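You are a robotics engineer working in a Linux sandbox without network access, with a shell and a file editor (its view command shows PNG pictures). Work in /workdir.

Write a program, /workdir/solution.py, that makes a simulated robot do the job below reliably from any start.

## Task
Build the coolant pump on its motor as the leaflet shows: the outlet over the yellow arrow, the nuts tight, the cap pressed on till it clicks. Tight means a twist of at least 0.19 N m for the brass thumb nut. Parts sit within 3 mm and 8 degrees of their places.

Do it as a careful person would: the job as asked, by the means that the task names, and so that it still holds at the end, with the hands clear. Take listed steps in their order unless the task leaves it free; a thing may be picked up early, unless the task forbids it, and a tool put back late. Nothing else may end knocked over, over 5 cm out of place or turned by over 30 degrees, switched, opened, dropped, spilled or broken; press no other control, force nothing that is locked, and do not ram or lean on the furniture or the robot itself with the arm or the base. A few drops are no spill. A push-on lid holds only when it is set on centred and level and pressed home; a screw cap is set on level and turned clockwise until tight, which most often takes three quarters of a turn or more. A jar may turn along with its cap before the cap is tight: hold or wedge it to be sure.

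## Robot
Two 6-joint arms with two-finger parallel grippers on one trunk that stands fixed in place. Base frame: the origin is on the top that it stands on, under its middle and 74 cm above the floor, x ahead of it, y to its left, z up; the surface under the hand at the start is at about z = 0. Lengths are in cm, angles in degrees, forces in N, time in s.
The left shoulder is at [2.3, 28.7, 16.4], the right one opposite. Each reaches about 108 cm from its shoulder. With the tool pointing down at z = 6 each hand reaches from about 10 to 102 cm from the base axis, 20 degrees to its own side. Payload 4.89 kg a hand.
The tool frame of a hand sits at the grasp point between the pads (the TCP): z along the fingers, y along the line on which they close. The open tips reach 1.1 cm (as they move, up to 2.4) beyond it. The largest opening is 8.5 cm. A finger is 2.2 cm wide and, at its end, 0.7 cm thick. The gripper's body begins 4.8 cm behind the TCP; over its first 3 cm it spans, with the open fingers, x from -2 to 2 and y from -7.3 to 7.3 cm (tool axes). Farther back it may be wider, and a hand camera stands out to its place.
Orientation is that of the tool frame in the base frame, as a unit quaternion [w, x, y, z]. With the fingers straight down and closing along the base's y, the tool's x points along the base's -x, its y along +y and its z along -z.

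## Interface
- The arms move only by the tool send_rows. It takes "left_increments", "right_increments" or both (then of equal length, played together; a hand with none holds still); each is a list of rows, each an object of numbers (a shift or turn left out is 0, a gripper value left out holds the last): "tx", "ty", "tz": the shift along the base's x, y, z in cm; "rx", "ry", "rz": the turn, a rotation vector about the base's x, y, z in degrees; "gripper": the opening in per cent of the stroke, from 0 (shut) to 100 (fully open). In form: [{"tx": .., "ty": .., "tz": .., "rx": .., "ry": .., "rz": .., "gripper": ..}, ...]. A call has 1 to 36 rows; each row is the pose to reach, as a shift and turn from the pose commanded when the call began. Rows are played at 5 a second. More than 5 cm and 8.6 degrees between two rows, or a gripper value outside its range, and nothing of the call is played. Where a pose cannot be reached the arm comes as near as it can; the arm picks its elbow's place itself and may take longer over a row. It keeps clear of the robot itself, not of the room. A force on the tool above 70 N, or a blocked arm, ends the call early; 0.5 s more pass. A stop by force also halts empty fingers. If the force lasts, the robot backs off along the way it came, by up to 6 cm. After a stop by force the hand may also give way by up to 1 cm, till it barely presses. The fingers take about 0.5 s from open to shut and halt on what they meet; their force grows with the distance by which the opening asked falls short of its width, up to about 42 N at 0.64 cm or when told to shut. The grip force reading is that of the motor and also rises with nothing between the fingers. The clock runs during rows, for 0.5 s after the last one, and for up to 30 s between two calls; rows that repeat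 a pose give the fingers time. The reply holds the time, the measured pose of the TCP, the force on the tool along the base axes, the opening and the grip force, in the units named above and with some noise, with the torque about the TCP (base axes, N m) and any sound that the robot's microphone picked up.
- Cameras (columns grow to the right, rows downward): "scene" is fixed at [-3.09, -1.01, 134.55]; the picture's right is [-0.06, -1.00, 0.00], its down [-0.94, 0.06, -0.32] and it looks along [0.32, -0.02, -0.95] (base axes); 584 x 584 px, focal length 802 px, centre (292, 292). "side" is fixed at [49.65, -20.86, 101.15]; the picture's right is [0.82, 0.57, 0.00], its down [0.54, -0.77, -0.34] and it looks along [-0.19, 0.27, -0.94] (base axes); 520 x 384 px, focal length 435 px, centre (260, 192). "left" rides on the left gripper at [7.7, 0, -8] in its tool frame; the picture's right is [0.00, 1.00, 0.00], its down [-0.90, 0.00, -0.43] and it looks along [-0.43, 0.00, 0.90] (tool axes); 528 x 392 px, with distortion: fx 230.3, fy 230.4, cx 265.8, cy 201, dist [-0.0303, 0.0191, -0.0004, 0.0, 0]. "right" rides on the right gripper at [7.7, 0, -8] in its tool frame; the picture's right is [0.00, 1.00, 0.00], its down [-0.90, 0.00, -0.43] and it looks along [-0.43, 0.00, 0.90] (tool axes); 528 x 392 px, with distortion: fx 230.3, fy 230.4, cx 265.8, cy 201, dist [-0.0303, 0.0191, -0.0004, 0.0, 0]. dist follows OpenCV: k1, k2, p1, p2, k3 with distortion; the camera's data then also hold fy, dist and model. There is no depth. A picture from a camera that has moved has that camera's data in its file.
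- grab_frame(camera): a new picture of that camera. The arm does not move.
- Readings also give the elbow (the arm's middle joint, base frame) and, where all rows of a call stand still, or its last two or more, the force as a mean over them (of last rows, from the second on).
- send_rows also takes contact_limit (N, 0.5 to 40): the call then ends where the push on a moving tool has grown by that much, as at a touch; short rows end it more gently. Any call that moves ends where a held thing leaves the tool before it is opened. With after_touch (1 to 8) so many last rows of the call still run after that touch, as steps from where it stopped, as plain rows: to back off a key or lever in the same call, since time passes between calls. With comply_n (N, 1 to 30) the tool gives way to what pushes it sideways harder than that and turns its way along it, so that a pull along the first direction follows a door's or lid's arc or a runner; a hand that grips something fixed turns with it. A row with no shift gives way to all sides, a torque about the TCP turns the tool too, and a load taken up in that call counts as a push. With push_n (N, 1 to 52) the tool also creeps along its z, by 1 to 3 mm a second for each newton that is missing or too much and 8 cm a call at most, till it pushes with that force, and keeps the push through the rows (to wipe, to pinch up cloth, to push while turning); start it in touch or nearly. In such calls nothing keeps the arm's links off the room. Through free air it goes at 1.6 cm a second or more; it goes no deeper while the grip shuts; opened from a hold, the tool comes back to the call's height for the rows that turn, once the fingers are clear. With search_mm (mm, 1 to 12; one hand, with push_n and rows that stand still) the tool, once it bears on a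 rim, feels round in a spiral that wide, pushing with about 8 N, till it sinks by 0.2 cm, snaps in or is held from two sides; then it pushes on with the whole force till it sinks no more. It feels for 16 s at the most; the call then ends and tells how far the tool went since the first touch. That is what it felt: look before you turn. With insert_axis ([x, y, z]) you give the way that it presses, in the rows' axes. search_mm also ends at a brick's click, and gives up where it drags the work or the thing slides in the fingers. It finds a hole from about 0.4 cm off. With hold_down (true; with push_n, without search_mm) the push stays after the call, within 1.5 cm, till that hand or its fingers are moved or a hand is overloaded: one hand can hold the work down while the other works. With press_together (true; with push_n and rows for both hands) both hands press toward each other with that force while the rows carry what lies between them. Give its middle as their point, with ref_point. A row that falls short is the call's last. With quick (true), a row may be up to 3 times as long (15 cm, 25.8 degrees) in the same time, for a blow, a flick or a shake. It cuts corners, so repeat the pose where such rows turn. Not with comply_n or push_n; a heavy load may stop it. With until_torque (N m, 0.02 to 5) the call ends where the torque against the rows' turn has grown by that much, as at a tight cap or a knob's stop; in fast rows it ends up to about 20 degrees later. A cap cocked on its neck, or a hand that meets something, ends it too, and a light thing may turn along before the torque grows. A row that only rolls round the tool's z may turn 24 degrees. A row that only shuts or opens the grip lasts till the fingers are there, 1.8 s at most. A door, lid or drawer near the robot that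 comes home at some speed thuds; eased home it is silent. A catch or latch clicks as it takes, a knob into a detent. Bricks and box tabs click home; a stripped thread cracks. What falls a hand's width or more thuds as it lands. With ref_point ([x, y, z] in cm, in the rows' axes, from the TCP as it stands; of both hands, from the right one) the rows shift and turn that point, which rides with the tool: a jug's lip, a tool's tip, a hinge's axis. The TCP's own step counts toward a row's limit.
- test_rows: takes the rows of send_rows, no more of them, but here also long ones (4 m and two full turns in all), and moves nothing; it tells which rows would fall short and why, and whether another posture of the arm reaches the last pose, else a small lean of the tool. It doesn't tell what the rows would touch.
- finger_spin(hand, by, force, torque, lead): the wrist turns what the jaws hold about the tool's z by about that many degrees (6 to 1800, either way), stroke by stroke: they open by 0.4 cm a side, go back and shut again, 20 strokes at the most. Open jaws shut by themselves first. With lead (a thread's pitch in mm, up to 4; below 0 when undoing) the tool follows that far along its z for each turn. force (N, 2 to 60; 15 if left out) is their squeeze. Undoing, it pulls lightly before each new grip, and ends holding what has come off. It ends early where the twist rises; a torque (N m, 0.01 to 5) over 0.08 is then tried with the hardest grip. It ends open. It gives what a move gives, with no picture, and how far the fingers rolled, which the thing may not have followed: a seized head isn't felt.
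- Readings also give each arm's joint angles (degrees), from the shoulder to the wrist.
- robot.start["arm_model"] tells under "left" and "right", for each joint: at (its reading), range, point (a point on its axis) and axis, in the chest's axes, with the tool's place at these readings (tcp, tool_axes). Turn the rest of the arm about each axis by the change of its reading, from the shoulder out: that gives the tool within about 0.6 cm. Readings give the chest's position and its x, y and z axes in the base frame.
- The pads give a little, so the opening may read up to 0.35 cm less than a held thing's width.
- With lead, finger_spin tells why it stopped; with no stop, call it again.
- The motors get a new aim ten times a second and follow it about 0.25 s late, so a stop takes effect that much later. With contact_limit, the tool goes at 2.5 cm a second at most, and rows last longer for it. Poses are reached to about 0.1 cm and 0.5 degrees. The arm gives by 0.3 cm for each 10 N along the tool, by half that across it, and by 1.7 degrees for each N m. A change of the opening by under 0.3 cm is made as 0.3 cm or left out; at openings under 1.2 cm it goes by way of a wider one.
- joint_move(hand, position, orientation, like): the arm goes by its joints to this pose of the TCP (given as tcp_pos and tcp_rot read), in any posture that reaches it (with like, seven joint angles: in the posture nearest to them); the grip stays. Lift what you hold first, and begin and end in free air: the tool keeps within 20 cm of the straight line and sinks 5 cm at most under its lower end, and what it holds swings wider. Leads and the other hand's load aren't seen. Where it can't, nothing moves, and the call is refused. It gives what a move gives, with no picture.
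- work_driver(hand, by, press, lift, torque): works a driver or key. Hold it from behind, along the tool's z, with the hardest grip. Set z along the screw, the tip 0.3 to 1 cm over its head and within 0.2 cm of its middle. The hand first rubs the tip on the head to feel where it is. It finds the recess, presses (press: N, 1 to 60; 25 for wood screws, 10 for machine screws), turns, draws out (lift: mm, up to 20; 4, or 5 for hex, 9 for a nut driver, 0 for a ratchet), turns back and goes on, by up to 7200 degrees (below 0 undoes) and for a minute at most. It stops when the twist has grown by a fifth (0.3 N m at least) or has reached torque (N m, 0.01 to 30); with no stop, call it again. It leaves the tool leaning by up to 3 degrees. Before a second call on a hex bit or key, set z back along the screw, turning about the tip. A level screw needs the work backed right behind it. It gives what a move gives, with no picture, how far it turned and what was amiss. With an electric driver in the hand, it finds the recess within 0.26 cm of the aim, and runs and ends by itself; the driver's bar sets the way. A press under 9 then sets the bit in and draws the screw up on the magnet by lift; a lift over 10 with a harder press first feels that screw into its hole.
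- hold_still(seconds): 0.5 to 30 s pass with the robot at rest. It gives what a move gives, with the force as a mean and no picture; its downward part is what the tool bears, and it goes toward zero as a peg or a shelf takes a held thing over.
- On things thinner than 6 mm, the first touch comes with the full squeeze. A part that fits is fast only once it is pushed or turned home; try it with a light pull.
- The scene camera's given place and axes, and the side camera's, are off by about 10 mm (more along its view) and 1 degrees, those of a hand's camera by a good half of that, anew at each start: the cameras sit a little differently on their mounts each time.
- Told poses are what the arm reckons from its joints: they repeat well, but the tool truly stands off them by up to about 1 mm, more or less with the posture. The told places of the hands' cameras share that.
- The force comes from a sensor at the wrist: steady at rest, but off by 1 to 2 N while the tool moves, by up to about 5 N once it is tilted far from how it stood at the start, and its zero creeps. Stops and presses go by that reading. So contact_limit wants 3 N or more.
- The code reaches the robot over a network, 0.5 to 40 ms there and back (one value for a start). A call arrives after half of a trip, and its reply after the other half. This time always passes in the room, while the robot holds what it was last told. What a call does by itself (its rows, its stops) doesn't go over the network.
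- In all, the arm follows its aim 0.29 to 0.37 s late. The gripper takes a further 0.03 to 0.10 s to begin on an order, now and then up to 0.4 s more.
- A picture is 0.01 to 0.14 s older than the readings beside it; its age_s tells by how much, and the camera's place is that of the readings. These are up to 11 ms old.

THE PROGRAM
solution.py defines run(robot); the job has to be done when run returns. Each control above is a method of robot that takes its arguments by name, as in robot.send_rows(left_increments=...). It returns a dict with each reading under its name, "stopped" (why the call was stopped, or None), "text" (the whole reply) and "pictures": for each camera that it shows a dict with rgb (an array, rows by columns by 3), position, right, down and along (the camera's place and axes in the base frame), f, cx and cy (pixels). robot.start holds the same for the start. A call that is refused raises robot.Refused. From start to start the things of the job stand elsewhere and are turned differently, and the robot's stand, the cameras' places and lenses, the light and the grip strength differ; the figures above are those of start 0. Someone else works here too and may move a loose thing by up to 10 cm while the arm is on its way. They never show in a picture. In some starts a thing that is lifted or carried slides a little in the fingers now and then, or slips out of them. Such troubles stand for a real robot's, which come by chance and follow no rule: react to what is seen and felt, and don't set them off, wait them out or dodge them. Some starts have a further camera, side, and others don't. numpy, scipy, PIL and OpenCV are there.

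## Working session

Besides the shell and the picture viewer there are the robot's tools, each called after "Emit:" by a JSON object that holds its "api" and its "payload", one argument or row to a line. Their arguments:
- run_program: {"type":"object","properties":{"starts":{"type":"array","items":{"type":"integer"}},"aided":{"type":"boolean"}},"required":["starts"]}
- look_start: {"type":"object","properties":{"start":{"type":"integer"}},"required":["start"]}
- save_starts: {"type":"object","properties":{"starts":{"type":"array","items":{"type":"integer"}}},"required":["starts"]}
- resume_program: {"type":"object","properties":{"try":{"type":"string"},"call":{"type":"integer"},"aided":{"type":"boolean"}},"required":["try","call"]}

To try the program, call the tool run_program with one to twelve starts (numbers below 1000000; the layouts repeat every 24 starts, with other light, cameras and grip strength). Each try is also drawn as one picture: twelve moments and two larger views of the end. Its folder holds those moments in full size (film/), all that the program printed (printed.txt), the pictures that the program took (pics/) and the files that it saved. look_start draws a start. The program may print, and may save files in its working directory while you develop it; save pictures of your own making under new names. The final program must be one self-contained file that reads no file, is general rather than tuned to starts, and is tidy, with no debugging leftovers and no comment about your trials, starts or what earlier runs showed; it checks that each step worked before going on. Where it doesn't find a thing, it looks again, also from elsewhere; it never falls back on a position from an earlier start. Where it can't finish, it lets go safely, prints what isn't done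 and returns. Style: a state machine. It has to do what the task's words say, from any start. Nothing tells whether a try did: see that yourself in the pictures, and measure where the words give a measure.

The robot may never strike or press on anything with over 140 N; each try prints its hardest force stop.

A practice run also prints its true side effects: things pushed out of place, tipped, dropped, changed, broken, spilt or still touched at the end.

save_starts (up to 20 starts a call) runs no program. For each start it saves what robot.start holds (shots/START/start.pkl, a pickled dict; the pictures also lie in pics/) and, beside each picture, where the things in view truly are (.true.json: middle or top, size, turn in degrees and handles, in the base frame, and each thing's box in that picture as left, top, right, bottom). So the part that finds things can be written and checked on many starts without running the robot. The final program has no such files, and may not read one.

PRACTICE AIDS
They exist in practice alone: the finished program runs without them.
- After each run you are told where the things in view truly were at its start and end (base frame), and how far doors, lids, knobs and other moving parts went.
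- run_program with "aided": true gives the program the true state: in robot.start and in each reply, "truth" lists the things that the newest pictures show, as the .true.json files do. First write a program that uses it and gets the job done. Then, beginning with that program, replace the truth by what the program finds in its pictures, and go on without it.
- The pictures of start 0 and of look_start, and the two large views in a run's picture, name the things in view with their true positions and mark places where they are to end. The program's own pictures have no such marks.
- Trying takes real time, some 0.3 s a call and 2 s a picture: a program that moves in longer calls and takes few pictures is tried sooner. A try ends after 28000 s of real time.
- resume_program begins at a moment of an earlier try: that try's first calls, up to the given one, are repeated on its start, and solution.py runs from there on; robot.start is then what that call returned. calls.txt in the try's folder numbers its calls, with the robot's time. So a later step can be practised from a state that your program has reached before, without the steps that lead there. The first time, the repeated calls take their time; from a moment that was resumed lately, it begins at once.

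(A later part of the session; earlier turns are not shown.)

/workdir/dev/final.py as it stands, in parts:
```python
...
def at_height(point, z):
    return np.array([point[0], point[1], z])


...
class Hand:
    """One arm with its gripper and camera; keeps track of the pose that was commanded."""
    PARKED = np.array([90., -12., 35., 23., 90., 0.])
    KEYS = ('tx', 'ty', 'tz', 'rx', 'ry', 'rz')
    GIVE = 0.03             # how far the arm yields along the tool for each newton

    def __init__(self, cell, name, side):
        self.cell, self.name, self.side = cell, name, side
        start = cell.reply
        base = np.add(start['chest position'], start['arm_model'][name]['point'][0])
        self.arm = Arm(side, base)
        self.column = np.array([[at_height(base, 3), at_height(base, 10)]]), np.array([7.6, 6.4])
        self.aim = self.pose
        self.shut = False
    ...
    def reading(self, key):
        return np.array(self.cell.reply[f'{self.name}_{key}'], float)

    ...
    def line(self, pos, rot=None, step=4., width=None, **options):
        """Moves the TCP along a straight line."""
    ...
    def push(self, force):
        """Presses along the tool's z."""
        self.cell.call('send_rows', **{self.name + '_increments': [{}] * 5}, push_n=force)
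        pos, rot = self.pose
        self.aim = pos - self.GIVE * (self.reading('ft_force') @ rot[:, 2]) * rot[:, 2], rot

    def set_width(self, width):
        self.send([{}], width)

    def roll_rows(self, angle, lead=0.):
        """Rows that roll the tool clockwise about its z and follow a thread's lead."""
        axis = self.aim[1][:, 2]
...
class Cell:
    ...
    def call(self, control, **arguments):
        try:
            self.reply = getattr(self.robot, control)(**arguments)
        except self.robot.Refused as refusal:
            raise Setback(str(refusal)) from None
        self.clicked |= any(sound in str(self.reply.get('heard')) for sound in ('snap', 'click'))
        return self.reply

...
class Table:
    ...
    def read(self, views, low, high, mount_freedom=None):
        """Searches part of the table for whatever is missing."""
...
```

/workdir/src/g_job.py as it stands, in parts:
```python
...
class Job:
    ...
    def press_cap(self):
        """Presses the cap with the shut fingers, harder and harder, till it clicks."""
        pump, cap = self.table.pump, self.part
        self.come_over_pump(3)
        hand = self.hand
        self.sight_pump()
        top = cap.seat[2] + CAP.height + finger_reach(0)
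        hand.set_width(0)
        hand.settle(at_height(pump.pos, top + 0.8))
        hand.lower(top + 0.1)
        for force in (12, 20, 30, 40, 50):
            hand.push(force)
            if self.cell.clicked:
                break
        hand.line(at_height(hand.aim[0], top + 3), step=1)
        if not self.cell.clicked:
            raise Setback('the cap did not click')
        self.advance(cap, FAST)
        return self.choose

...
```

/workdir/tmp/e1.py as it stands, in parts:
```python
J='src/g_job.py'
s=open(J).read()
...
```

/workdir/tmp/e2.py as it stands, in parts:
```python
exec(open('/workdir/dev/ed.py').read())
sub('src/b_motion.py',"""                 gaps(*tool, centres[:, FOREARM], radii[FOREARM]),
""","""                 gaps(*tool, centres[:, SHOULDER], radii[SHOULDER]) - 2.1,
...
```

```bash
cd /workdir; for f in runs/04[5-9]*/log.txt runs/050*/log.txt runs/03*/log.txt; do grep -A1 "push_n" $f 2>/dev/null | tail -2 | cut -c1-130; done | head -60; grep -l "fell short" runs/*/printed.txt
```

```text
1503 1864.2    > r 5 {} {'push_n': 30} [38.51 -27.36 21.39] F [-7.50 -0.50 31.00] Tz -0.01 w 0.00 g 31.80  heard: snap
1504 1865.8    > r 5 {'tz': 4.09}  [38.44 -27.39 24.30] F [0.50 -0.20 -0.60] Tz -0.01 w 0.00 g 33.10 
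1353 1822.9    > l 5 {} {'push_n': 20} [23.90 11.57 21.38] F [-5.60 4.90 21.30] Tz 0.02 w 0.00 g 31.10  heard: snap
1354 1824.3    > l 4 {'tz': 3.81}  [23.86 11.59 24.47] F [-0.30 1.80 -0.30] Tz 0.00 w 0.00 g 32.30 
1138 1547.2    > r 5 {} {'push_n': 20} [18.01 0.84 21.42] F [-1.90 -4.00 18.20] Tz -0.01 w 0.00 g 18.70  heard: snap
1139 1548.7    > r 4 {'tz': 3.68}  [17.99 0.82 24.36] F [0.60 -0.60 0.70] Tz -0.03 w 0.00 g 23.00 
 507  614.6    > l 5 {} {'push_n': 30} [43.61 -22.84 21.39] F [-3.60 4.50 29.40] Tz 0.03 w 0.00 g 32.00  heard: snap
 508  616.2    > l 5 {'tz': 4.04}  [43.61 -22.82 23.90] F [0.40 0.10 -0.80] Tz 0.01 w 0.00 g 33.90 
 510  598.0    > l 5 {} {'push_n': 30} [19.07 8.10 21.38] F [-4.30 4.00 28.80] Tz 0.01 w 0.00 g 11.20  heard: snap
 511  599.6    > l 5 {'tz': 4.03}  [19.02 8.12 24.34] F [-0.20 -0.90 -0.60] Tz -0.01 w 0.00 g 16.10 
 589  716.5    > r 5 {} {'push_n': 30} [29.63 16.18 21.37] F [-2.40 -2.50 29.70] Tz 0.01 w 0.00 g 26.70  heard: snap
 590  718.1    > r 5 {'tz': 4.07}  [29.61 16.07 24.05] F [0.10 0.30 -0.40] Tz -0.02 w 0.00 g 29.70 
 559  655.4    > r 5 {} {'push_n': 12} [35.04 -22.24 21.47] F [-2.40 -0.80 10.50] Tz 0.03 w 0.00 g 22.70  heard: snap
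 560  656.8    > r 4 {'tz': 3.39}  [34.98 -22.24 24.38] F [0.40 0.10 -0.50] Tz -0.01 w 0.00 g 26.10 
 466  561.7    > r 5 {} {'push_n': 12} [19.74 -9.42 21.41] F [-1.60 -1.50 10.50] Tz 0.01 w 0.00 g 27.00  heard: snap
 467  563.1    > r 4 {'tz': 3.45}  [19.73 -9.46 24.46] F [-0.60 0.30 -0.10] Tz -0.03 w 0.00 g 29.60 
 496  599.4    > l 5 {} {'push_n': 12} [33.54 20.31 21.38] F [-3.60 1.90 12.80] Tz 0.00 w 0.00 g 25.50  heard: snap
 497  600.8    > l 4 {'tz': 3.55}  [33.52 20.29 24.50] F [0.30 0.10 -0.70] Tz -0.01 w 0.00 g 28.50 
 682  990.1    > r 5 {} {'push_n': 30} [30.68 -10.95 21.37] F [-5.60 -4.40 31.00] Tz 0.00 w 0.00 g 23.90  heard: snap
 683  991.9    > r 5 {'tz': 4.11}  [30.66 -10.97 24.27] F [0.10 -0.20 -1.30] Tz -0.01 w 0.00 g 26.10 
 602  875.9    > l 5 {} {'push_n': 30} [30.14 -15.85 21.38] F [-2.80 5.20 31.50] Tz 0.00 w 0.00 g 31.50  heard: snap
 603  877.6    > l 5 {'tz': 4.11}  [30.08 -15.76 24.16] F [0.40 -0.10 -1.00] Tz -0.02 w 0.00 g 33.70 
 617  883.4    > l 5 {} {'push_n': 30} [26.18 -7.46 21.37] F [-2.90 5.80 30.70] Tz -0.03 w 0.00 g 11.60  heard: snap
 618  885.0    > l 5 {'tz': 4.1}  [26.13 -7.40 24.18] F [0.60 0.00 -0.10] Tz -0.05 w 0.00 g 17.60 
 604  859.2    > l 5 {} {'push_n': 30} [22.52 2.25 21.36] F [-5.00 7.30 30.50] Tz 0.03 w 0.00 g 32.90  heard: snap
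 605  860.9    > l 5 {'tz': 4.1}  [22.50 2.29 24.24] F [0.20 0.40 -0.20] Tz 0.00 w 0.00 g 34.00 
 642  924.6    > l 5 {} {'push_n': 20} [29.64 14.19 21.40] F [-4.00 0.80 19.10] Tz 0.00 w 0.00 g 31.90  heard: snap
 643  926.0    > l 4 {'tz': 3.72}  [29.65 14.19 24.39] F [-0.10 -0.30 -1.50] Tz -0.02 w 0.00 g 34.20 
 618  868.6    > l 5 {} {'push_n': 30} [27.55 -4.85 21.40] F [-4.70 2.50 31.10] Tz 0.00 w 0.00 g 29.60  heard: snap
 619  870.2    > l 5 {'tz': 4.08}  [27.52 -4.81 24.19] F [0.00 -0.10 -0.50] Tz 0.01 w 0.00 g 32.00 
 601  849.2    > r 5 {} {'push_n': 12} [12.65 -14.15 21.40] F [-2.00 -2.10 10.70] Tz 0.01 w 0.00 g 13.70  heard: snap
 602  850.6    > r 4 {'tz': 3.47}  [12.62 -14.15 24.49] F [0.10 0.10 -0.50] Tz -0.03 w 0.00 g 18.90 
 729 1034.6    > r 5 {} {'push_n': 30} [43.68 -22.77 21.38] F [-7.50 -2.10 30.90] Tz 0.03 w 0.00 g 12.20  heard: snap
 730 1036.2    > r 5 {'tz': 4.1}  [43.60 -22.79 24.29] F [0.50 -0.50 0.40] Tz 0.00 w 0.00 g 16.90 
 589  825.1    > r 5 {} {'push_n': 30} [22.93 11.99 21.41] F [-3.80 -6.60 30.50] Tz 0.01 w 0.00 g 30.90  heard: snap
 590  826.7    > r 5 {'tz': 4.05}  [22.91 11.95 24.20] F [-0.10 -0.10 -0.80] Tz 0.00 w 0.00 g 32.80 
 609  842.1    > l 5 {} {'push_n': 20} [19.06 8.19 21.39] F [-2.20 3.80 19.30] Tz 0.00 w 0.00 g 16.60  heard: snap
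 610  843.5    > l 4 {'tz': 3.74}  [19.02 8.17 24.46] F [0.60 0.30 -0.30] Tz -0.02 w 0.00 g 20.30 
 599  883.5    > l 5 {} {'push_n': 30} [29.48 16.12 21.43] F [-7.10 3.80 29.80] Tz -0.01 w 0.00 g 34.10  heard: snap
 600  885.2    > l 5 {'tz': 4.01}  [29.47 16.15 24.32] F [-0.70 0.20 0.30] Tz -0.04 w 0.00 g 35.00 
 781 1074.5    > r 5 {} {'push_n': 30} [35.64 -22.08 21.33] F [-8.20 -1.20 31.10] Tz 0.01 w 0.00 g 12.90  heard: snap
 782 1076.2    > r 5 {'tz': 4.15}  [35.60 -22.08 24.34] F [0.30 0.50 -0.50] Tz 0.01 w 0.00 g 18.40 
 610  830.6    > r 5 {} {'push_n': 12} [19.41 -0.05 21.43] F [0.90 -1.60 10.80] Tz 0.01 w 0.00 g 11.40  heard: snap
 611  832.1    > r 4 {'tz': 3.44}  [19.36 -0.09 24.48] F [-0.50 -0.30 -0.50] Tz -0.02 w 0.00 g 16.70 
 650  919.2    > l 5 {} {'push_n': 30} [22.46 -5.45 21.38] F [-0.90 6.80 28.40] Tz 0.01 w 0.00 g 17.80  heard: snap
 651  920.8    > l 5 {'tz': 4.02}  [22.37 -5.44 24.18] F [-0.30 0.60 -0.20] Tz -0.01 w 0.00 g 20.20 
 611  860.2    > l 5 {} {'push_n': 20} [19.86 -9.42 21.45] F [-3.00 1.10 17.20] Tz 0.04 w 0.00 g 32.60  heard: snap
 612  861.7    > l 4 {'tz': 3.61}  [19.86 -9.41 24.36] F [0.20 -0.60 0.60] Tz 0.02 w 0.00 g 34.90 
 668  961.0    > r 5 {} {'push_n': 20} [22.61 -14.35 21.40] F [-3.90 -3.40 20.30] Tz -0.03 w 0.00 g 27.30  heard: snap
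 669  962.6    > r 4 {'tz': 3.76}  [22.65 -14.43 24.40] F [0.10 0.80 -0.90] Tz -0.06 w 0.00 g 30.00 
 647  914.9    > l 5 {} {'push_n': 20} [33.77 20.60 21.38] F [-5.50 2.00 20.40] Tz 0.02 w 0.00 g 16.90  heard: snap
 648  916.3    > l 4 {'tz': 3.78}  [33.68 20.63 24.40] F [-0.60 -0.20 -0.50] Tz -0.01 w 0.00 g 20.60 
 614  869.0    > r 5 {} {'push_n': 30} [25.02 26.34 21.38] F [-3.50 -6.00 29.60] Tz 0.01 w 0.00 g 29.60  heard: snap
 615  870.7    > r 5 {'tz': 4.06}  [25.00 26.33 23.88] F [-0.50 -0.20 -0.30] Tz -0.01 w 0.00 g 32.50 
 630  900.8    > l 5 {} {'push_n': 30} [43.86 -21.27 21.42] F [-4.60 2.00 30.10] Tz 0.03 w 0.00 g 22.90  heard: snap
 631  902.4    > l 5 {'tz': 4.03}  [43.88 -21.27 23.93] F [0.00 0.30 0.60] Tz -0.01 w 0.00 g 26.60 
 693  943.9    > l 5 {} {'push_n': 30} [6.94 -13.77 21.39] F [-1.20 7.40 30.10] Tz 0.00 w 0.00 g 27.40  heard: snap
 694  945.5    > l 5 {'tz': 4.06}  [6.89 -13.72 24.06] F [0.60 -0.50 -0.10] Tz -0.02 w 0.00 g 30.00 
 759 1041.9    > l 5 {} {'push_n': 30} [17.34 5.29 21.39] F [-2.70 5.60 29.20] Tz -0.02 w 0.00 g 27.20  heard: snap
 760 1043.6    > l 5 {'tz': 4.03}  [17.31 5.34 24.26] F [0.70 0.60 0.40] Tz -0.04 w 0.00 g 29.10 
runs/018_start0/printed.txt
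runs/027_start5/printed.txt
runs/027_start8/printed.txt
runs/029_start10/printed.txt
runs/029_start13/printed.txt
runs/029_start15/printed.txt
runs/029_start16/printed.txt
runs/029_start4/printed.txt
runs/030_start12/printed.txt
runs/030_start9/printed.txt
runs/031_start20/printed.txt
runs/032_start45/printed.txt
runs/034_start49/printed.txt
runs/035_start57/printed.txt
runs/035_start61/printed.txt
runs/036_start92/printed.txt
runs/042_start131/printed.txt
runs/050_start0/printed.txt
```

```bash
cd /workdir; grep -n "GIVE\|\.push(" src/*.py; python3 - <<'EOF'
import re
p='src/b_motion.py'; s=open(p).read()
old='''        self.cell.call('send_rows', **{self.name + '_increments': [{}] * 5}, push_n=force)
        pos, rot = self.pose
        self.aim = pos - self.GIVE * (self.reading('ft_force') @ rot[:, 2]) * rot[:, 2], rot
'''
new='''        self.cell.call('send_rows', **{self.name + '_increments': [{}] * 5}, push_n=force)
        self.aim = self.pose

    def ease_off(self):
        """Rises from a push, which leaves the commanded pose deeper than the tool stands."""
        rows = [{'tz': float(rise)} for rise in range(1, 6)]
        self.cell.call('send_rows', **{self.name + '_increments': rows})
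        self.aim = self.pose
'''
assert old in s
s=s.replace(old,new).replace("    GIVE = 0.03             # how far the arm yields along the tool for each newton\n","")
open(p,'w').write(s)
p='src/g_job.py'; s=open(p).read()
old="        hand.line(at_height(hand.aim[0], top + 3), step=1)\n"
assert old in s
s=s.replace(old,"        hand.ease_off()\n")
open(p,'w').write(s)
EOF
sh dev/build.sh; cp dev/final.py solution.py; cp solution.py tmp/final_051.py; rm -rf tmp/src_051; cp -r src tmp/src_051; python3 -m py_compile solution.py && echo ok; awk 'length>104' solution.py | wc -l; grep -n "DEV\|note(\|open(\|pickle\|GIVE" solution.py; wc -l solution.py; python3 -m pyflakes solution.py 2>&1 | head; head -40 solution.py
```

```text
src/b_motion.py:9:    GIVE = 0.03             # how far the arm yields along the tool for each newton
src/b_motion.py:118:        self.aim = pos - self.GIVE * (self.reading('ft_force') @ rot[:, 2]) * rot[:, 2], rot
src/g_job.py:708:            hand.push(force)
ok
0
2146 solution.py
python3.13: No module named pyflakes
"""Builds the coolant pump on its motor, in the order of the leaflet.

The hand cameras survey the table and are calibrated on those pictures. Every part is
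measured again just before it is gripped, in the fingers, and where it has been put. One hand
holds the motor while the other tightens the nuts. Lengths are in cm, angles in degrees.
"""
import itertools
from contextlib import suppress
from dataclasses import dataclass, field, replace
from functools import cached_property, reduce

import cv2
import numpy as np
from scipy import ndimage
from scipy.optimize import least_squares
from scipy.sparse.csgraph import dijkstra
from scipy.spatial import ConvexHull
from scipy.spatial.transform import Rotation


class Setback(Exception):
    """A step did not work; the state machine decides how to go on."""


class NoWay(Setback):
    """A move was not begun, because no clear way for it was found."""


# ---------------------------------------------------------------- geometry

UP = np.array([0., 0., 1.])
norm = np.linalg.norm


def turn(axis, angle):
    return Rotation.from_euler(axis, angle, degrees=True).as_matrix()


def spin(vector):
    return Rotation.from_rotvec(vector, degrees=True).as_matrix()
```

Emit:
{"api": "run_program", "payload": {
  "starts": [152,153,154,155,156,157]
}}

```text
start 152: the program ran to its end; ended at 918 s after 641 calls; force stops 0; side effects: none; picture: runs/051_start152/film.png
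truly, at the start (base frame, cm): pump motor middle [23.2, -14.7, 8.9], turned 177.0 degrees; white rear casing middle [-3.9, -17.4, 2.1], turned -64.0 degrees; ceramic spindle middle [8.5, 5.7, 3.4], turned -45.0 degrees; carbon thrust ring middle [10.3, 1.1, 1.7], turned -45.0 degrees; carbon thrust ring middle [13.2, 4.0, 1.7], turned -45.0 degrees; green impeller middle [8.4, 19.0, 1.5], turned -33.0 degrees; red casing seal middle [16.3, -2.1, 1.6], turned -45.0 degrees; black front casing middle [32.5, -34.6, 2.3], turned -54.0 degrees; brass inlet strainer middle [7.9, -6.9, 1.1], turned 49.0 degrees; brass thumb nut middle [49.2, -52.6, 0.8], turned 177.0 degrees; brass thumb nut middle [39.0, -21.5, 0.8], turned -180.0 degrees; brass thumb nut middle [18.4, -24.6, 0.8], turned -35.0 degrees; orange inlet cap middle [54.7, -38.7, 0.9], turned -4.0 degrees; pump leaflet middle [48.2, -2.6, 13.3], turned -55.0 degrees
truly, at the end (base frame, cm): pump motor middle [23.4, -14.6, 8.9], turned 176.0 degrees; white rear casing middle [22.8, -14.1, 11.5], turned -113.0 degrees; carbon thrust ring middle [22.7, -14.1, 14.4], turned -141.0 degrees; carbon thrust ring middle [22.8, -14.1, 10.9], turned -165.0 degrees; green impeller middle [22.7, -14.1, 12.7], turned -139.0 degrees; red casing seal middle [22.8, -14.1, 13.3], turned -111.0 degrees; black front casing middle [22.1, -15.2, 15.8], turned 176.0 degrees; brass inlet strainer middle [22.9, -14.1, 17.7], turned 76.0 degrees; brass thumb nut middle [19.1, -11.5, 16.8], turned -117.0 degrees; brass thumb nut middle [26.9, -12.1, 16.8], turned 172.0 degrees; brass thumb nut middle [22.5, -18.5, 16.8], turned -57.0 degrees; orange inlet cap middle [22.9, -14.1, 18.2], turned -6.0 degrees; pump leaflet middle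 [48.2, -2.6, 13.3], turned -55.0 degrees; pump parts board middle [11.3, 2.8, 1.1], turned -45.0 degrees
The pump is built.

start 153: the program ran to its end; ended at 910 s after 626 calls; force stops 0; side effects: none; picture: runs/051_start153/film.png
truly, at the start (base frame, cm): pump motor middle [34.0, 19.8, 8.9], turned -179.0 degrees; white rear casing middle [13.5, 22.1, 2.1], turned 63.0 degrees; ceramic spindle middle [35.0, 43.0, 3.4], turned -90.0 degrees; carbon thrust ring middle [33.0, 38.5, 1.7], turned -90.0 degrees; carbon thrust ring middle [37.2, 38.5, 1.7], turned -90.0 degrees; green impeller middle [23.7, 51.6, 1.5], turned -175.0 degrees; red casing seal middle [35.0, 32.0, 1.6], turned -90.0 degrees; black front casing middle [18.4, -2.3, 2.3], turned -71.0 degrees; brass inlet strainer middle [43.1, 43.1, 1.1], turned -60.0 degrees; brass thumb nut middle [18.4, -13.6, 0.8], turned 28.0 degrees; brass thumb nut middle [47.7, 8.5, 0.8], turned 142.0 degrees; brass thumb nut middle [45.4, 13.1, 0.8], turned -89.0 degrees; orange inlet cap middle [29.5, 0.0, 0.9], turned 29.0 degrees; pump parts board middle [35.0, 39.0, 1.1], turned -90.0 degrees; pump leaflet middle [61.8, 20.5, 13.3], turned -91.0 degrees
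truly, at the end (base frame, cm): pump motor middle [34.1, 19.9, 8.9], turned 179.0 degrees; white rear casing middle [33.4, 20.4, 11.5], turned 16.0 degrees; carbon thrust ring middle [33.4, 20.5, 14.4], turned -150.0 degrees; carbon thrust ring middle [33.4, 20.5, 10.9], turned -145.0 degrees; red casing seal middle [33.5, 20.4, 13.3], turned -120.0 degrees; black front casing middle [32.9, 19.3, 15.8], turned 179.0 degrees; brass inlet strainer middle [33.5, 20.4, 17.7], turned -90.0 degrees; brass thumb nut middle [29.6, 22.7, 16.8], turned 62.0 degrees; brass thumb nut middle [37.4, 22.6, 16.8], turned 148.0 degrees; brass thumb nut middle [33.4, 15.9, 16.8], turned -135.0 degrees; orange inlet cap middle [33.6, 20.4, 18.2], turned 30.0 degrees; pump leaflet middle [61.8, 20.5, 13.3], turned -91.0 degrees; pump parts board middle [35.0, 39.0, 1.1], turned -90.0 degrees
The pump is built.

start 154: the program ran to its end; ended at 1136 s after 801 calls; force stops 0; side effects: none; picture: runs/051_start154/film.png
truly, at the start (base frame, cm): pump motor middle [24.5, 25.9, 8.9], turned 88.0 degrees; white rear casing middle [12.6, 17.0, 2.1], turned 92.0 degrees; ceramic spindle middle [35.0, 43.0, 3.4], turned -90.0 degrees; carbon thrust ring middle [33.0, 38.5, 1.7], turned -90.0 degrees; carbon thrust ring middle [37.2, 38.5, 1.7], turned -90.0 degrees; green impeller middle [24.7, 12.8, 1.5], turned 166.0 degrees; red casing seal middle [35.0, 32.0, 1.6], turned -90.0 degrees; black front casing middle [19.1, -2.4, 2.3], turned -177.0 degrees; brass inlet strainer middle [41.2, 24.4, 1.1], turned 10.0 degrees; brass thumb nut middle [27.7, -1.8, 0.8], turned 93.0 degrees; brass thumb nut middle [28.6, 5.5, 0.8], turned -123.0 degrees;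 brass thumb nut middle [44.9, 1.2, 0.8], turned -49.0 degrees; orange inlet cap middle [30.8, -10.5, 0.9], turned -16.0 degrees; pump leaflet middle [60.6, 27.4, 13.3], turned -85.0 degrees; pump parts board middle [35.0, 39.0, 1.1], turned -90.0 degrees
truly, at the end (base frame, cm): pump motor middle [24.4, 26.2, 8.9], turned 85.0 degrees; white rear casing middle [24.9, 26.8, 11.5], turned 30.0 degrees; carbon thrust ring middle [24.8, 26.8, 14.4], turned -109.0 degrees; carbon thrust ring middle [24.9, 26.7, 10.9], turned -119.0 degrees; green impeller middle [24.8, 26.8, 12.7], turned -43.0 degrees; red casing seal middle [25.0, 26.8, 13.3], turned -102.0 degrees; black front casing middle [23.9, 27.5, 15.8], turned 85.0 degrees; brass inlet strainer middle [25.0, 26.7, 17.7], turned -11.0 degrees; brass thumb nut middle [26.9, 22.6, 16.8], turned 97.0 degrees; brass thumb nut middle [27.6, 30.4, 16.8], turned -120.0 degrees; brass thumb nut middle [20.5, 27.1, 16.8], turned -78.0 degrees; orange inlet cap middle [24.9, 26.8, 18.2], turned -6.0 degrees; pump parts board middle [35.0, 39.0, 1.1], turned -90.0 degrees; pump leaflet middle [60.6, 27.4, 13.3], turned -85.0 degrees
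Setback: stopped in row 8 (right hand): the held thing left the tool; the commanded pose is now the measured one.
Setback: stopped in row 4 (right hand): the held thing left the tool; the commanded pose is now the measured one.
Setback: the thumb nut 1 is not between the fingers.
The pump is built.

start 155: the program ran to its end; ended at 1316 s after 941 calls; force stops 0; side effects: none; picture: runs/051_start155/film.png
truly, at the start (base frame, cm): pump motor middle [44.3, -20.5, 8.9], turned -79.0 degrees; white rear casing middle [28.3, 26.5, 2.1], turned 99.0 degrees; ceramic spindle middle [41.5, 19.9, 3.4], turned -75.0 degrees; carbon thrust ring middle [40.8, 15.1, 1.7], turned -75.0 degrees; carbon thrust ring middle [44.8, 16.2, 1.7], turned -75.0 degrees; green impeller middle [23.0, 8.0, 1.5], turned -6.0 degrees; red casing seal middle [44.4, 9.3, 1.6], turned -75.0 degrees; black front casing middle [44.2, -36.5, 2.3], turned -105.0 degrees; brass inlet strainer middle [29.9, 1.0, 1.1], turned 121.0 degrees; brass thumb nut middle [31.4, -6.6, 0.8], turned 178.0 degrees; brass thumb nut middle [28.8, -27.1, 0.8], turned -22.0 degrees; brass thumb nut middle [44.5, -6.3, 0.8], turned -115.0 degrees; orange inlet cap middle [21.8, -17.7, 0.9], turned -91.0 degrees; pump leaflet middle [62.5, 8.7, 13.3], turned -87.0 degrees; pump parts board middle [42.6, 16.1, 1.1], turned -75.0 degrees
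truly, at the end (base frame, cm): pump motor middle [44.2, -20.5, 8.9], turned -80.0 degrees; white rear casing middle [43.7, -21.1, 11.5], turned 51.0 degrees; ceramic spindle middle [43.7, -21.1, 12.7], turned -110.0 degrees; carbon thrust ring middle [43.7, -21.1, 14.4], turned -90.0 degrees; carbon thrust ring middle [43.7, -21.1, 10.9], turned -168.0 degrees; green impeller middle [43.7, -21.1, 12.7], turned -65.0 degrees; red casing seal middle [43.8, -21.1, 13.3], turned -124.0 degrees; black front casing middle [44.9, -21.6, 15.8], turned -80.0 degrees; brass inlet strainer middle [43.8, -21.2, 17.7], turned -34.0 degrees; brass thumb nut middle [42.3, -25.4, 16.8], turned 165.0 degrees; brass thumb nut middle [40.9, -17.7, 16.8], turned -6.0 degrees; brass thumb nut middle [48.2, -20.4, 16.8], turned 130.0 degrees; orange inlet cap middle [43.7, -21.2, 18.2], turned -81.0 degrees; pump leaflet middle [63.4, 8.6, 13.3], turned -89.0 degrees
Setback: stopped in row 4 (right hand): the held thing left the tool; the commanded pose is now the measured one.
Setback: the thumb nut 1 is not between the fingers.
Setback: the thumb nut 1 is not gripped as planned.
Setback: the thumb nut 1 is not gripped as planned.
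Setback: the thumb nut 1 is not made out.
Setback: the strainer is not between the fingers.
The pump is built.

start 156: the program ran to its end; ended at 1087 s after 786 calls; force stops 0; side effects: none; picture: runs/051_start156/film.png
truly, at the start (base frame, cm): pump motor middle [30.5, -10.1, 8.9], turned -31.0 degrees; white rear casing middle [12.0, -15.3, 2.1], turned 82.0 degrees; ceramic spindle middle [12.3, 12.4, 3.4], turned -44.0 degrees; carbon thrust ring middle [14.2, 7.8, 1.7], turned -44.0 degrees; carbon thrust ring middle [17.1, 10.8, 1.7], turned -44.0 degrees; green impeller middle [17.2, -25.4, 1.5], turned 108.0 degrees; red casing seal middle [20.3, 4.7, 1.6], turned -44.0 degrees; black front casing middle [28.1, -40.9, 2.3], turned 16.0 degrees; brass inlet strainer middle [30.7, 3.9, 1.1], turned 104.0 degrees; brass thumb nut middle [50.0, -18.6, 0.8], turned 112.0 degrees; brass thumb nut middle [44.0, -42.5, 0.8], turned 5.0 degrees; brass thumb nut middle [44.5, -17.0, 0.8], turned -177.0 degrees; orange inlet cap middle [36.5, -0.1, 0.9], turned 143.0 degrees; pump leaflet middle [50.6, 7.0, 13.3], turned -43.0 degrees; pump parts board middle [15.2, 9.6, 1.1], turned -44.0 degrees
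truly, at the end (base frame, cm): pump motor middle [29.8, -10.3, 8.9], turned -34.0 degrees; white rear casing middle [30.0, -11.0, 11.5], turned 45.0 degrees; green impeller middle [30.1, -10.9, 12.7], turned 121.0 degrees; red casing seal middle [30.1, -11.0, 13.3], turned -78.0 degrees; black front casing middle [31.2, -10.4, 15.8], turned -34.0 degrees; brass inlet strainer middle [30.1, -11.0, 17.7], turned 115.0 degrees; brass thumb nut middle [32.5, -7.3, 16.8], turned 64.0 degrees; brass thumb nut middle [32.1, -15.1, 16.8], turned -77.0 degrees; brass thumb nut middle [25.6, -10.7, 16.8], turned 153.0 degrees; orange inlet cap middle [30.1, -11.0, 18.2], turned 123.0 degrees; pump leaflet middle [50.6, 7.0, 13.3], turned -43.0 degrees; pump parts board middle [15.2, 9.6, 1.1], turned -44.0 degrees
Setback: stopped in row 4 (right hand): the held thing left the tool; the commanded pose is now the measured one.
Setback: stopped in row 6 (right hand): the held thing left the tool; the commanded pose is now the measured one.
Setback: the thumb nut 3 is not made out.
Setback: the right hand cannot reach [ 81. -42.  10.].
The pump is built.

start 157: the program ran to its end; ended at 909 s after 624 calls; force stops 0; side effects: none; picture: runs/051_start157/film.png
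truly, at the start (base frame, cm): pump motor middle [21.7, 12.1, 8.9], turned -32.0 degrees; white rear casing middle [43.9, 29.0, 2.1], turned -146.0 degrees; ceramic spindle middle [30.1, 35.8, 3.4], turned -91.0 degrees; carbon thrust ring middle [28.0, 31.4, 1.7], turned -91.0 degrees; carbon thrust ring middle [32.2, 31.3, 1.7], turned -91.0 degrees; green impeller middle [17.7, 32.1, 1.5], turned -3.0 degrees; red casing seal middle [29.8, 24.8, 1.6], turned -91.0 degrees; black front casing middle [22.7, -13.8, 2.3], turned 29.0 degrees; brass inlet strainer middle [34.9, 16.9, 1.1], turned 156.0 degrees; brass thumb nut middle [45.6, 7.9, 0.8], turned 86.0 degrees; brass thumb nut middle [36.0, 0.2, 0.8], turned 50.0 degrees; brass thumb nut middle [38.4, 5.7, 0.8], turned -18.0 degrees; orange inlet cap middle [37.0, -28.2, 0.9], turned 92.0 degrees; pump leaflet middle [62.5, -1.7, 13.3], turned -91.0 degrees
truly, at the end (base frame, cm): pump motor middle [21.7, 12.0, 8.9], turned -32.0 degrees; white rear casing middle [21.9, 11.3, 11.5], turned -133.0 degrees; carbon thrust ring middle [21.9, 11.3, 14.4], turned -110.0 degrees; carbon thrust ring middle [21.9, 11.3, 10.9], turned -174.0 degrees; green impeller middle [21.8, 11.3, 12.7], turned -6.0 degrees; red casing seal middle [21.9, 11.3, 13.3], turned -92.0 degrees; black front casing middle [23.1, 12.0, 15.8], turned -32.0 degrees; brass inlet strainer middle [22.0, 11.3, 17.7], turned 77.0 degrees; brass thumb nut middle [24.3, 15.1, 16.8], turned 53.0 degrees; brass thumb nut middle [24.1, 7.3, 16.8], turned 58.0 degrees; brass thumb nut middle [17.5, 11.4, 16.8], turned 0.0 degrees; orange inlet cap middle [22.0, 11.3, 18.2], turned 106.0 degrees; pump parts board middle [30.0, 31.8, 1.1],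 turned -91.0 degrees
The pump is built.
```

View /workdir/runs/051_start155/film.png

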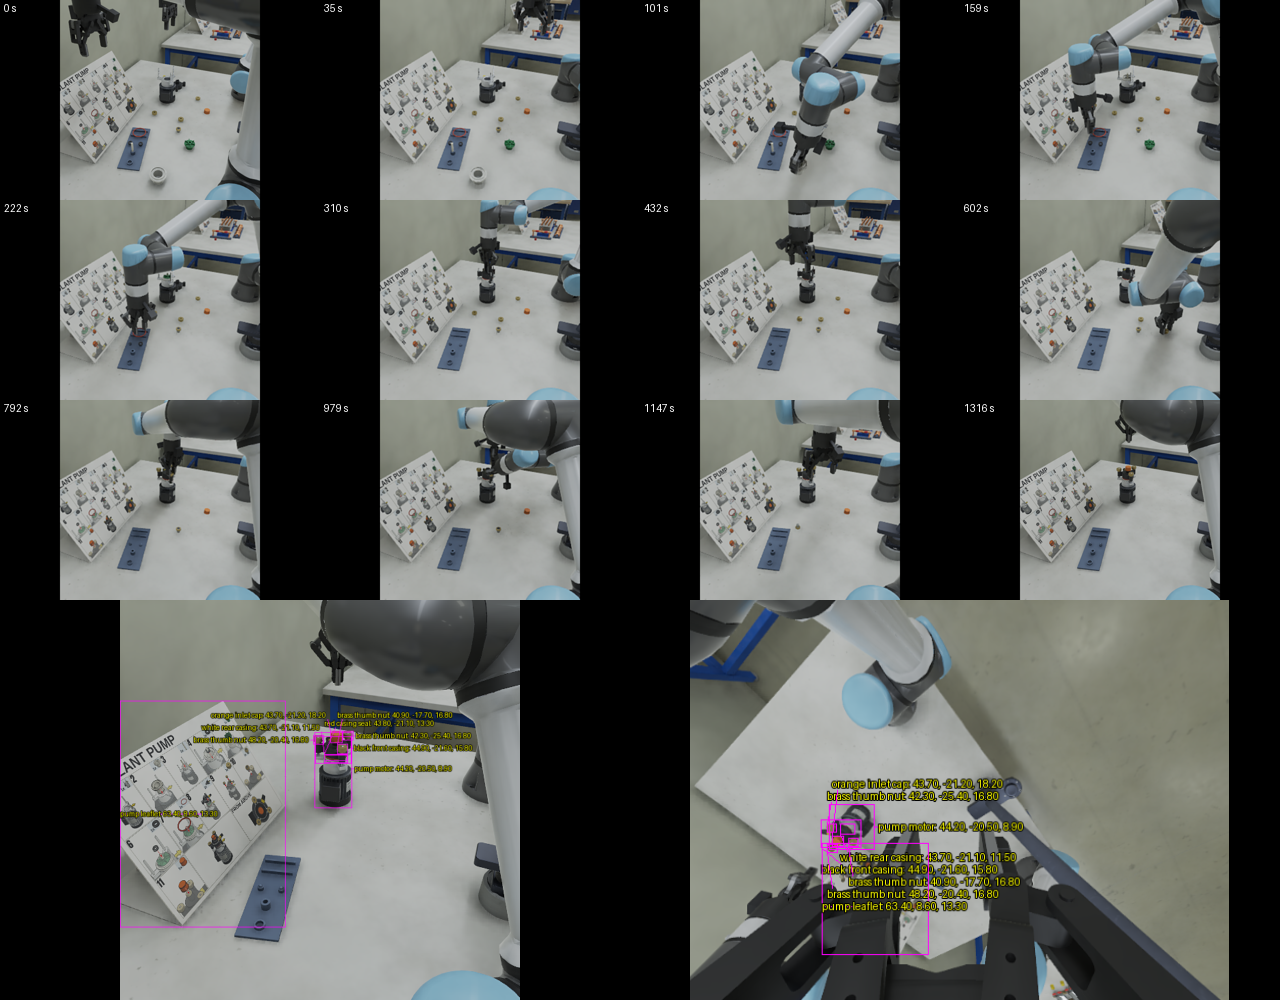

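```bash
cd /workdir; cat tmp/sheet2.py; ls runs/051_start156/pics | grep png | tr '\n' ' ' | cut -c1-3000
```

```text
import sys,cv2,numpy as np
run,out=sys.argv[1],sys.argv[2]; names=sys.argv[3:]
tiles=[]
for n in names:
    im=cv2.imread(f'/workdir/runs/{run}/pics/{n}.png')
    im=im[40:340,100:430].copy()
    im=cv2.resize(im,None,fx=1.2,fy=1.2,interpolation=cv2.INTER_CUBIC)
    cv2.putText(im,n,(4,18),cv2.FONT_HERSHEY_SIMPLEX,.6,(0,255,255),2)
    tiles.append(im)
while len(tiles)%4: tiles.append(np.zeros_like(tiles[0]))
cv2.imwrite(out,np.vstack([np.hstack(tiles[i:i+4]) for i in range(0,len(tiles),4)]))
000_left.png 000_right.png 000_scene.png 000_side.png 008_left.png 012_left.png 017_left.png 021_left.png 026_left.png 032_right.png 036_right.png 040_right.png 045_right.png 049_right.png 054_right.png 058_right.png 063_right.png 067_right.png 072_right.png 076_right.png 079_right.png 083_right.png 087_right.png 097_right.png 101_right.png 105_right.png 108_right.png 111_right.png 115_right.png 125_right.png 130_right.png 133_right.png 138_right.png 141_right.png 145_right.png 155_right.png 158_right.png 161_right.png 165_right.png 168_right.png 171_right.png 179_right.png 184_right.png 187_right.png 190_right.png 194_right.png 197_right.png 206_right.png 209_right.png 212_right.png 215_right.png 219_right.png 222_right.png 230_right.png 237_left.png 242_left.png 246_left.png 250_left.png 254_left.png 259_left.png 262_left.png 265_left.png 268_left.png 272_left.png 281_left.png 285_left.png 288_left.png 294_left.png 297_left.png 300_left.png 310_left.png 313_left.png 316_left.png 323_left.png 326_left.png 329_left.png 341_left.png 347_right.png 351_right.png 360_right.png 364_right.png 368_right.png 372_right.png 376_right.png 380_right.png 384_right.png 387_right.png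 390_right.png 402_right.png 406_right.png 410_right.png 414_right.png 419_right.png 423_right.png 427_right.png 431_right.png 435_right.png 439_right.png 443_right.png 448_right.png 452_right.png 456_right.png 460_right.png 464_right.png 468_right.png 473_right.png 477_right.png 481_right.png 485_right.png 488_right.png 502_right.png 506_right.png 510_right.png 514_right.png 517_right.png 520_right.png 523_right.png 527_right.png 530_right.png 541_right.png 545_right.png 550_right.png 554_right.png 557_right.png 560_right.png 563_right.png 571_right.png 578_right.png 582_right.png 585_right.png 588_right.png 592_right.png 600_right.png 605_right.png 608_right.png 612_right.png 615_right.png 618_right.png 626_right.png 639_right.png 644_right.png 651_right.png 663_right.png 670_left.png 683_left.png 708_left.png 714_right.png 734_right.png 754_right.png 763_left.png 778_right.png 781_right.png 784_right.png 788_right.png 791_right.png 798_right.png 801_right.png 804_right.png 810_right.png 813_right.png 816_right.png 827_right.png 830_right.png 
```

```bash
cd /workdir; ls runs/051_start155/film; python3 - <<'EOF'
import cv2,glob,numpy as np
fs=sorted(glob.glob('runs/051_start155/film/*.png'))
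a=cv2.imread(fs[0],0).astype(np.float32); print(a.shape)
H,W=a.shape
box=(slice(int(H*.55),int(H*.78)),slice(int(W*.01),int(W*.2)))
for f in fs:
    b=cv2.imread(f,0).astype(np.float32)
    if b.shape!=a.shape: continue
    print(f,cv2.phaseCorrelate(a[box],b[box]))
EOF
python3 tmp/sheet2.py 051_start156 tmp/chk156.png 097_right 125_right 155_right 179_right 206_right 230_right 281_left 310_left
```

```text
00_0s.png
01_35s.png
02_101s.png
03_159s.png
04_222s.png
05_310s.png
06_432s.png
07_602s.png
08_792s.png
09_979s.png
10_1147s.png
11_1316s.png
(400, 640)
runs/051_start155/film/00_0s.png ((0.5, 0.0), 1.0)
runs/051_start155/film/01_35s.png ((0.5427441969416975, -0.018897712367206054), 1.0035733568668366)
runs/051_start155/film/02_101s.png ((0.5425438789395898, -0.018798235479764003), 1.0037718747059505)
runs/051_start155/film/03_159s.png ((0.5413931094682738, -0.020002651198034016), 1.005224505742391)
runs/051_start155/film/04_222s.png ((0.5410435493018682, -0.023273243066412874), 1.0049611695607503)
runs/051_start155/film/05_310s.png ((0.5429900659751397, -0.023897050291154187), 1.0064039922555288)
runs/051_start155/film/06_432s.png ((0.5397702116104668, -0.023201369013222006), 1.0052262291113536)
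runs/051_start155/film/07_602s.png ((0.28024237585919565, 0.011615057894204028), 0.7543647076288859)
runs/051_start155/film/08_792s.png ((0.27412581239347134, 0.012726315142124633), 0.7508575460116068)
runs/051_start155/film/09_979s.png ((0.27471799082985626, 0.00782485653606102), 0.7498665552139282)
runs/051_start155/film/10_1147s.png ((0.2858073410249631, 0.008040139147645675), 0.7544331791400909)
runs/051_start155/film/11_1316s.png ((0.30014375573141194, 0.058016667911019226), 0.8049552742640177)
```

View /workdir/tmp/chk156.png

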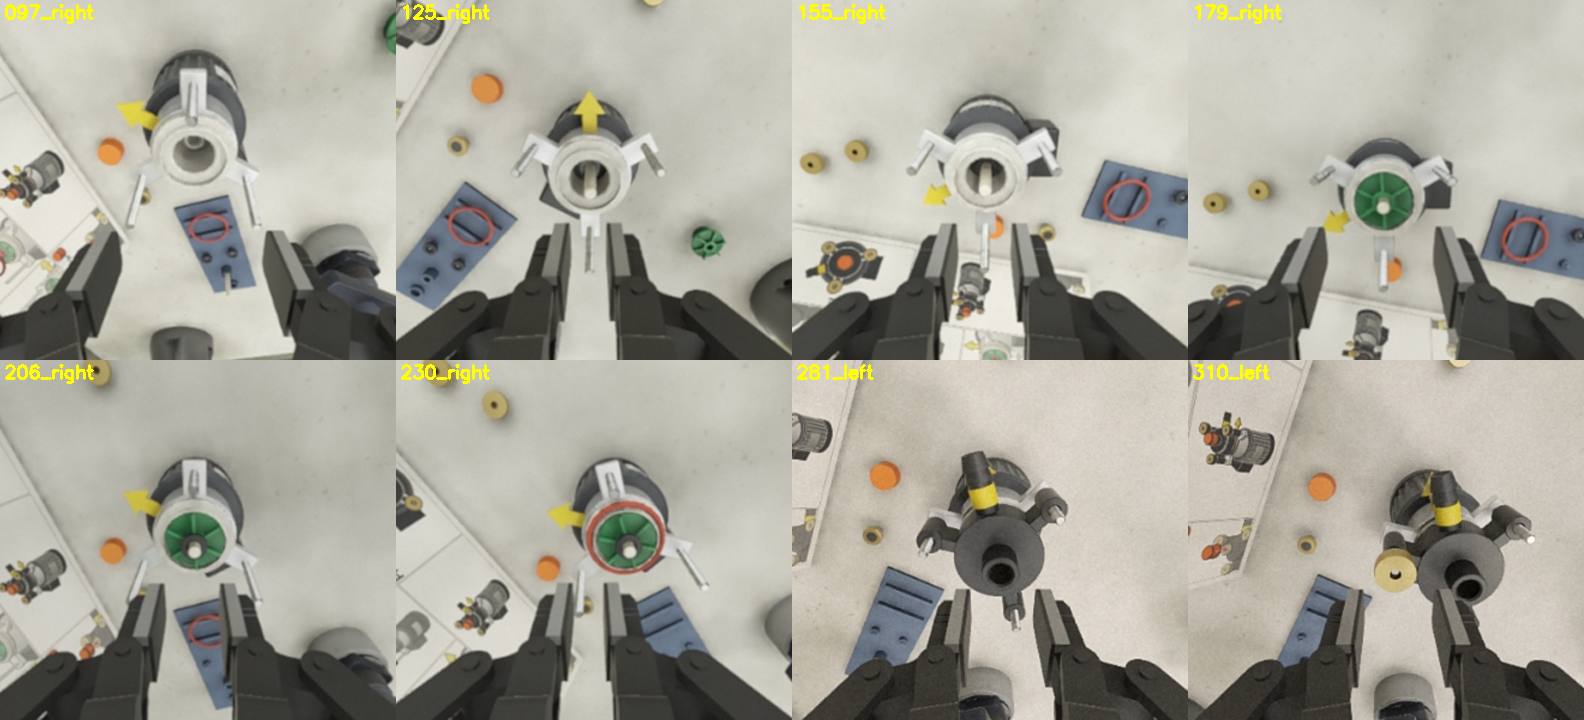

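```bash
cd /workdir; awk '$2>400 && $2<640' runs/051_start155/calls.txt | grep grab | awk '{printf "%s@%s ",$1,$2}'; echo; ls runs/051_start155/pics | head -12; cat dev/replay.py | head -40
```

```text
322@403.6 325@408.2 332@417.0 336@419.8 340@422.4 344@425.1 348@433.9 351@437.7 355@441.4 358@445.2 361@450.1 364@454.9 371@466.5 375@469.1 379@471.8 383@480.9 387@483.6 391@486.3 395@489.0 399@496.0 403@498.7 407@501.4 411@505.9 415@513.2 419@515.9 423@520.2 427@522.9 433@538.7 437@541.5 441@544.5 445@549.2 449@552.0 453@558.8 456@563.7 468@581.6 472@584.3 476@587.0 480@591.3 483@597.4 486@602.3 489@605.0 492@608.4 495@610.9 502@617.7 505@622.3 508@627.1 511@629.8 514@632.4 517@634.9 
000_left.json
000_left.png
000_right.json
000_right.png
000_scene.json
000_scene.png
000_side.json
000_side.png
008_left.json
008_left.png
012_left.json
012_left.png
"""Views rebuilt from the pictures that an unaided try left."""
from offline import *
import json
def pic(run,name):
    d=json.load(open(f'/workdir/runs/{run}/pics/{name}.json')); d['rgb']=cv2.imread(f'/workdir/runs/{run}/pics/{name}.png')[:,:,::-1].copy(); return d
def cell_of(run):
    s=int(run.split('start')[1]); st=pickle.load(open(f'/workdir/shots/{s}/start.pkl','rb')); return Job(Fake(st))
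def names(run,lo=1,hi=9999):
    return [n for k,n in sorted((int(os.path.basename(f).split('_')[0]),os.path.basename(f)[:-4]) for f in glob.glob(f'/workdir/runs/{run}/pics/*.png')) if lo<=k<=hi]
def rebuilt(job,run,name,width=8.5):
    p=pic(run,name); hand=next(h for h in job.cell.hands if h.name==name.split('_')[1])
    rot=picture_axes(p)@hand.mount.axes.T; tcp=np.array(p['position'])-rot@hand.mount.place
    arms=[hand.balls(hand.arm.solve(tcp,rot),width),hand.other.balls(hand.other.PARKED)]
    centres=np.vstack([arms[0][0][0,:HAND.start],arms[1][0][0],hand.column[0][0],hand.other.column[0][0]])
    radii=np.r_[arms[0][1][:HAND.start],arms[1][1],hand.column[1],hand.other.column[1]]
    return View(p,hand.mount,tcp,width,(centres,radii))
```

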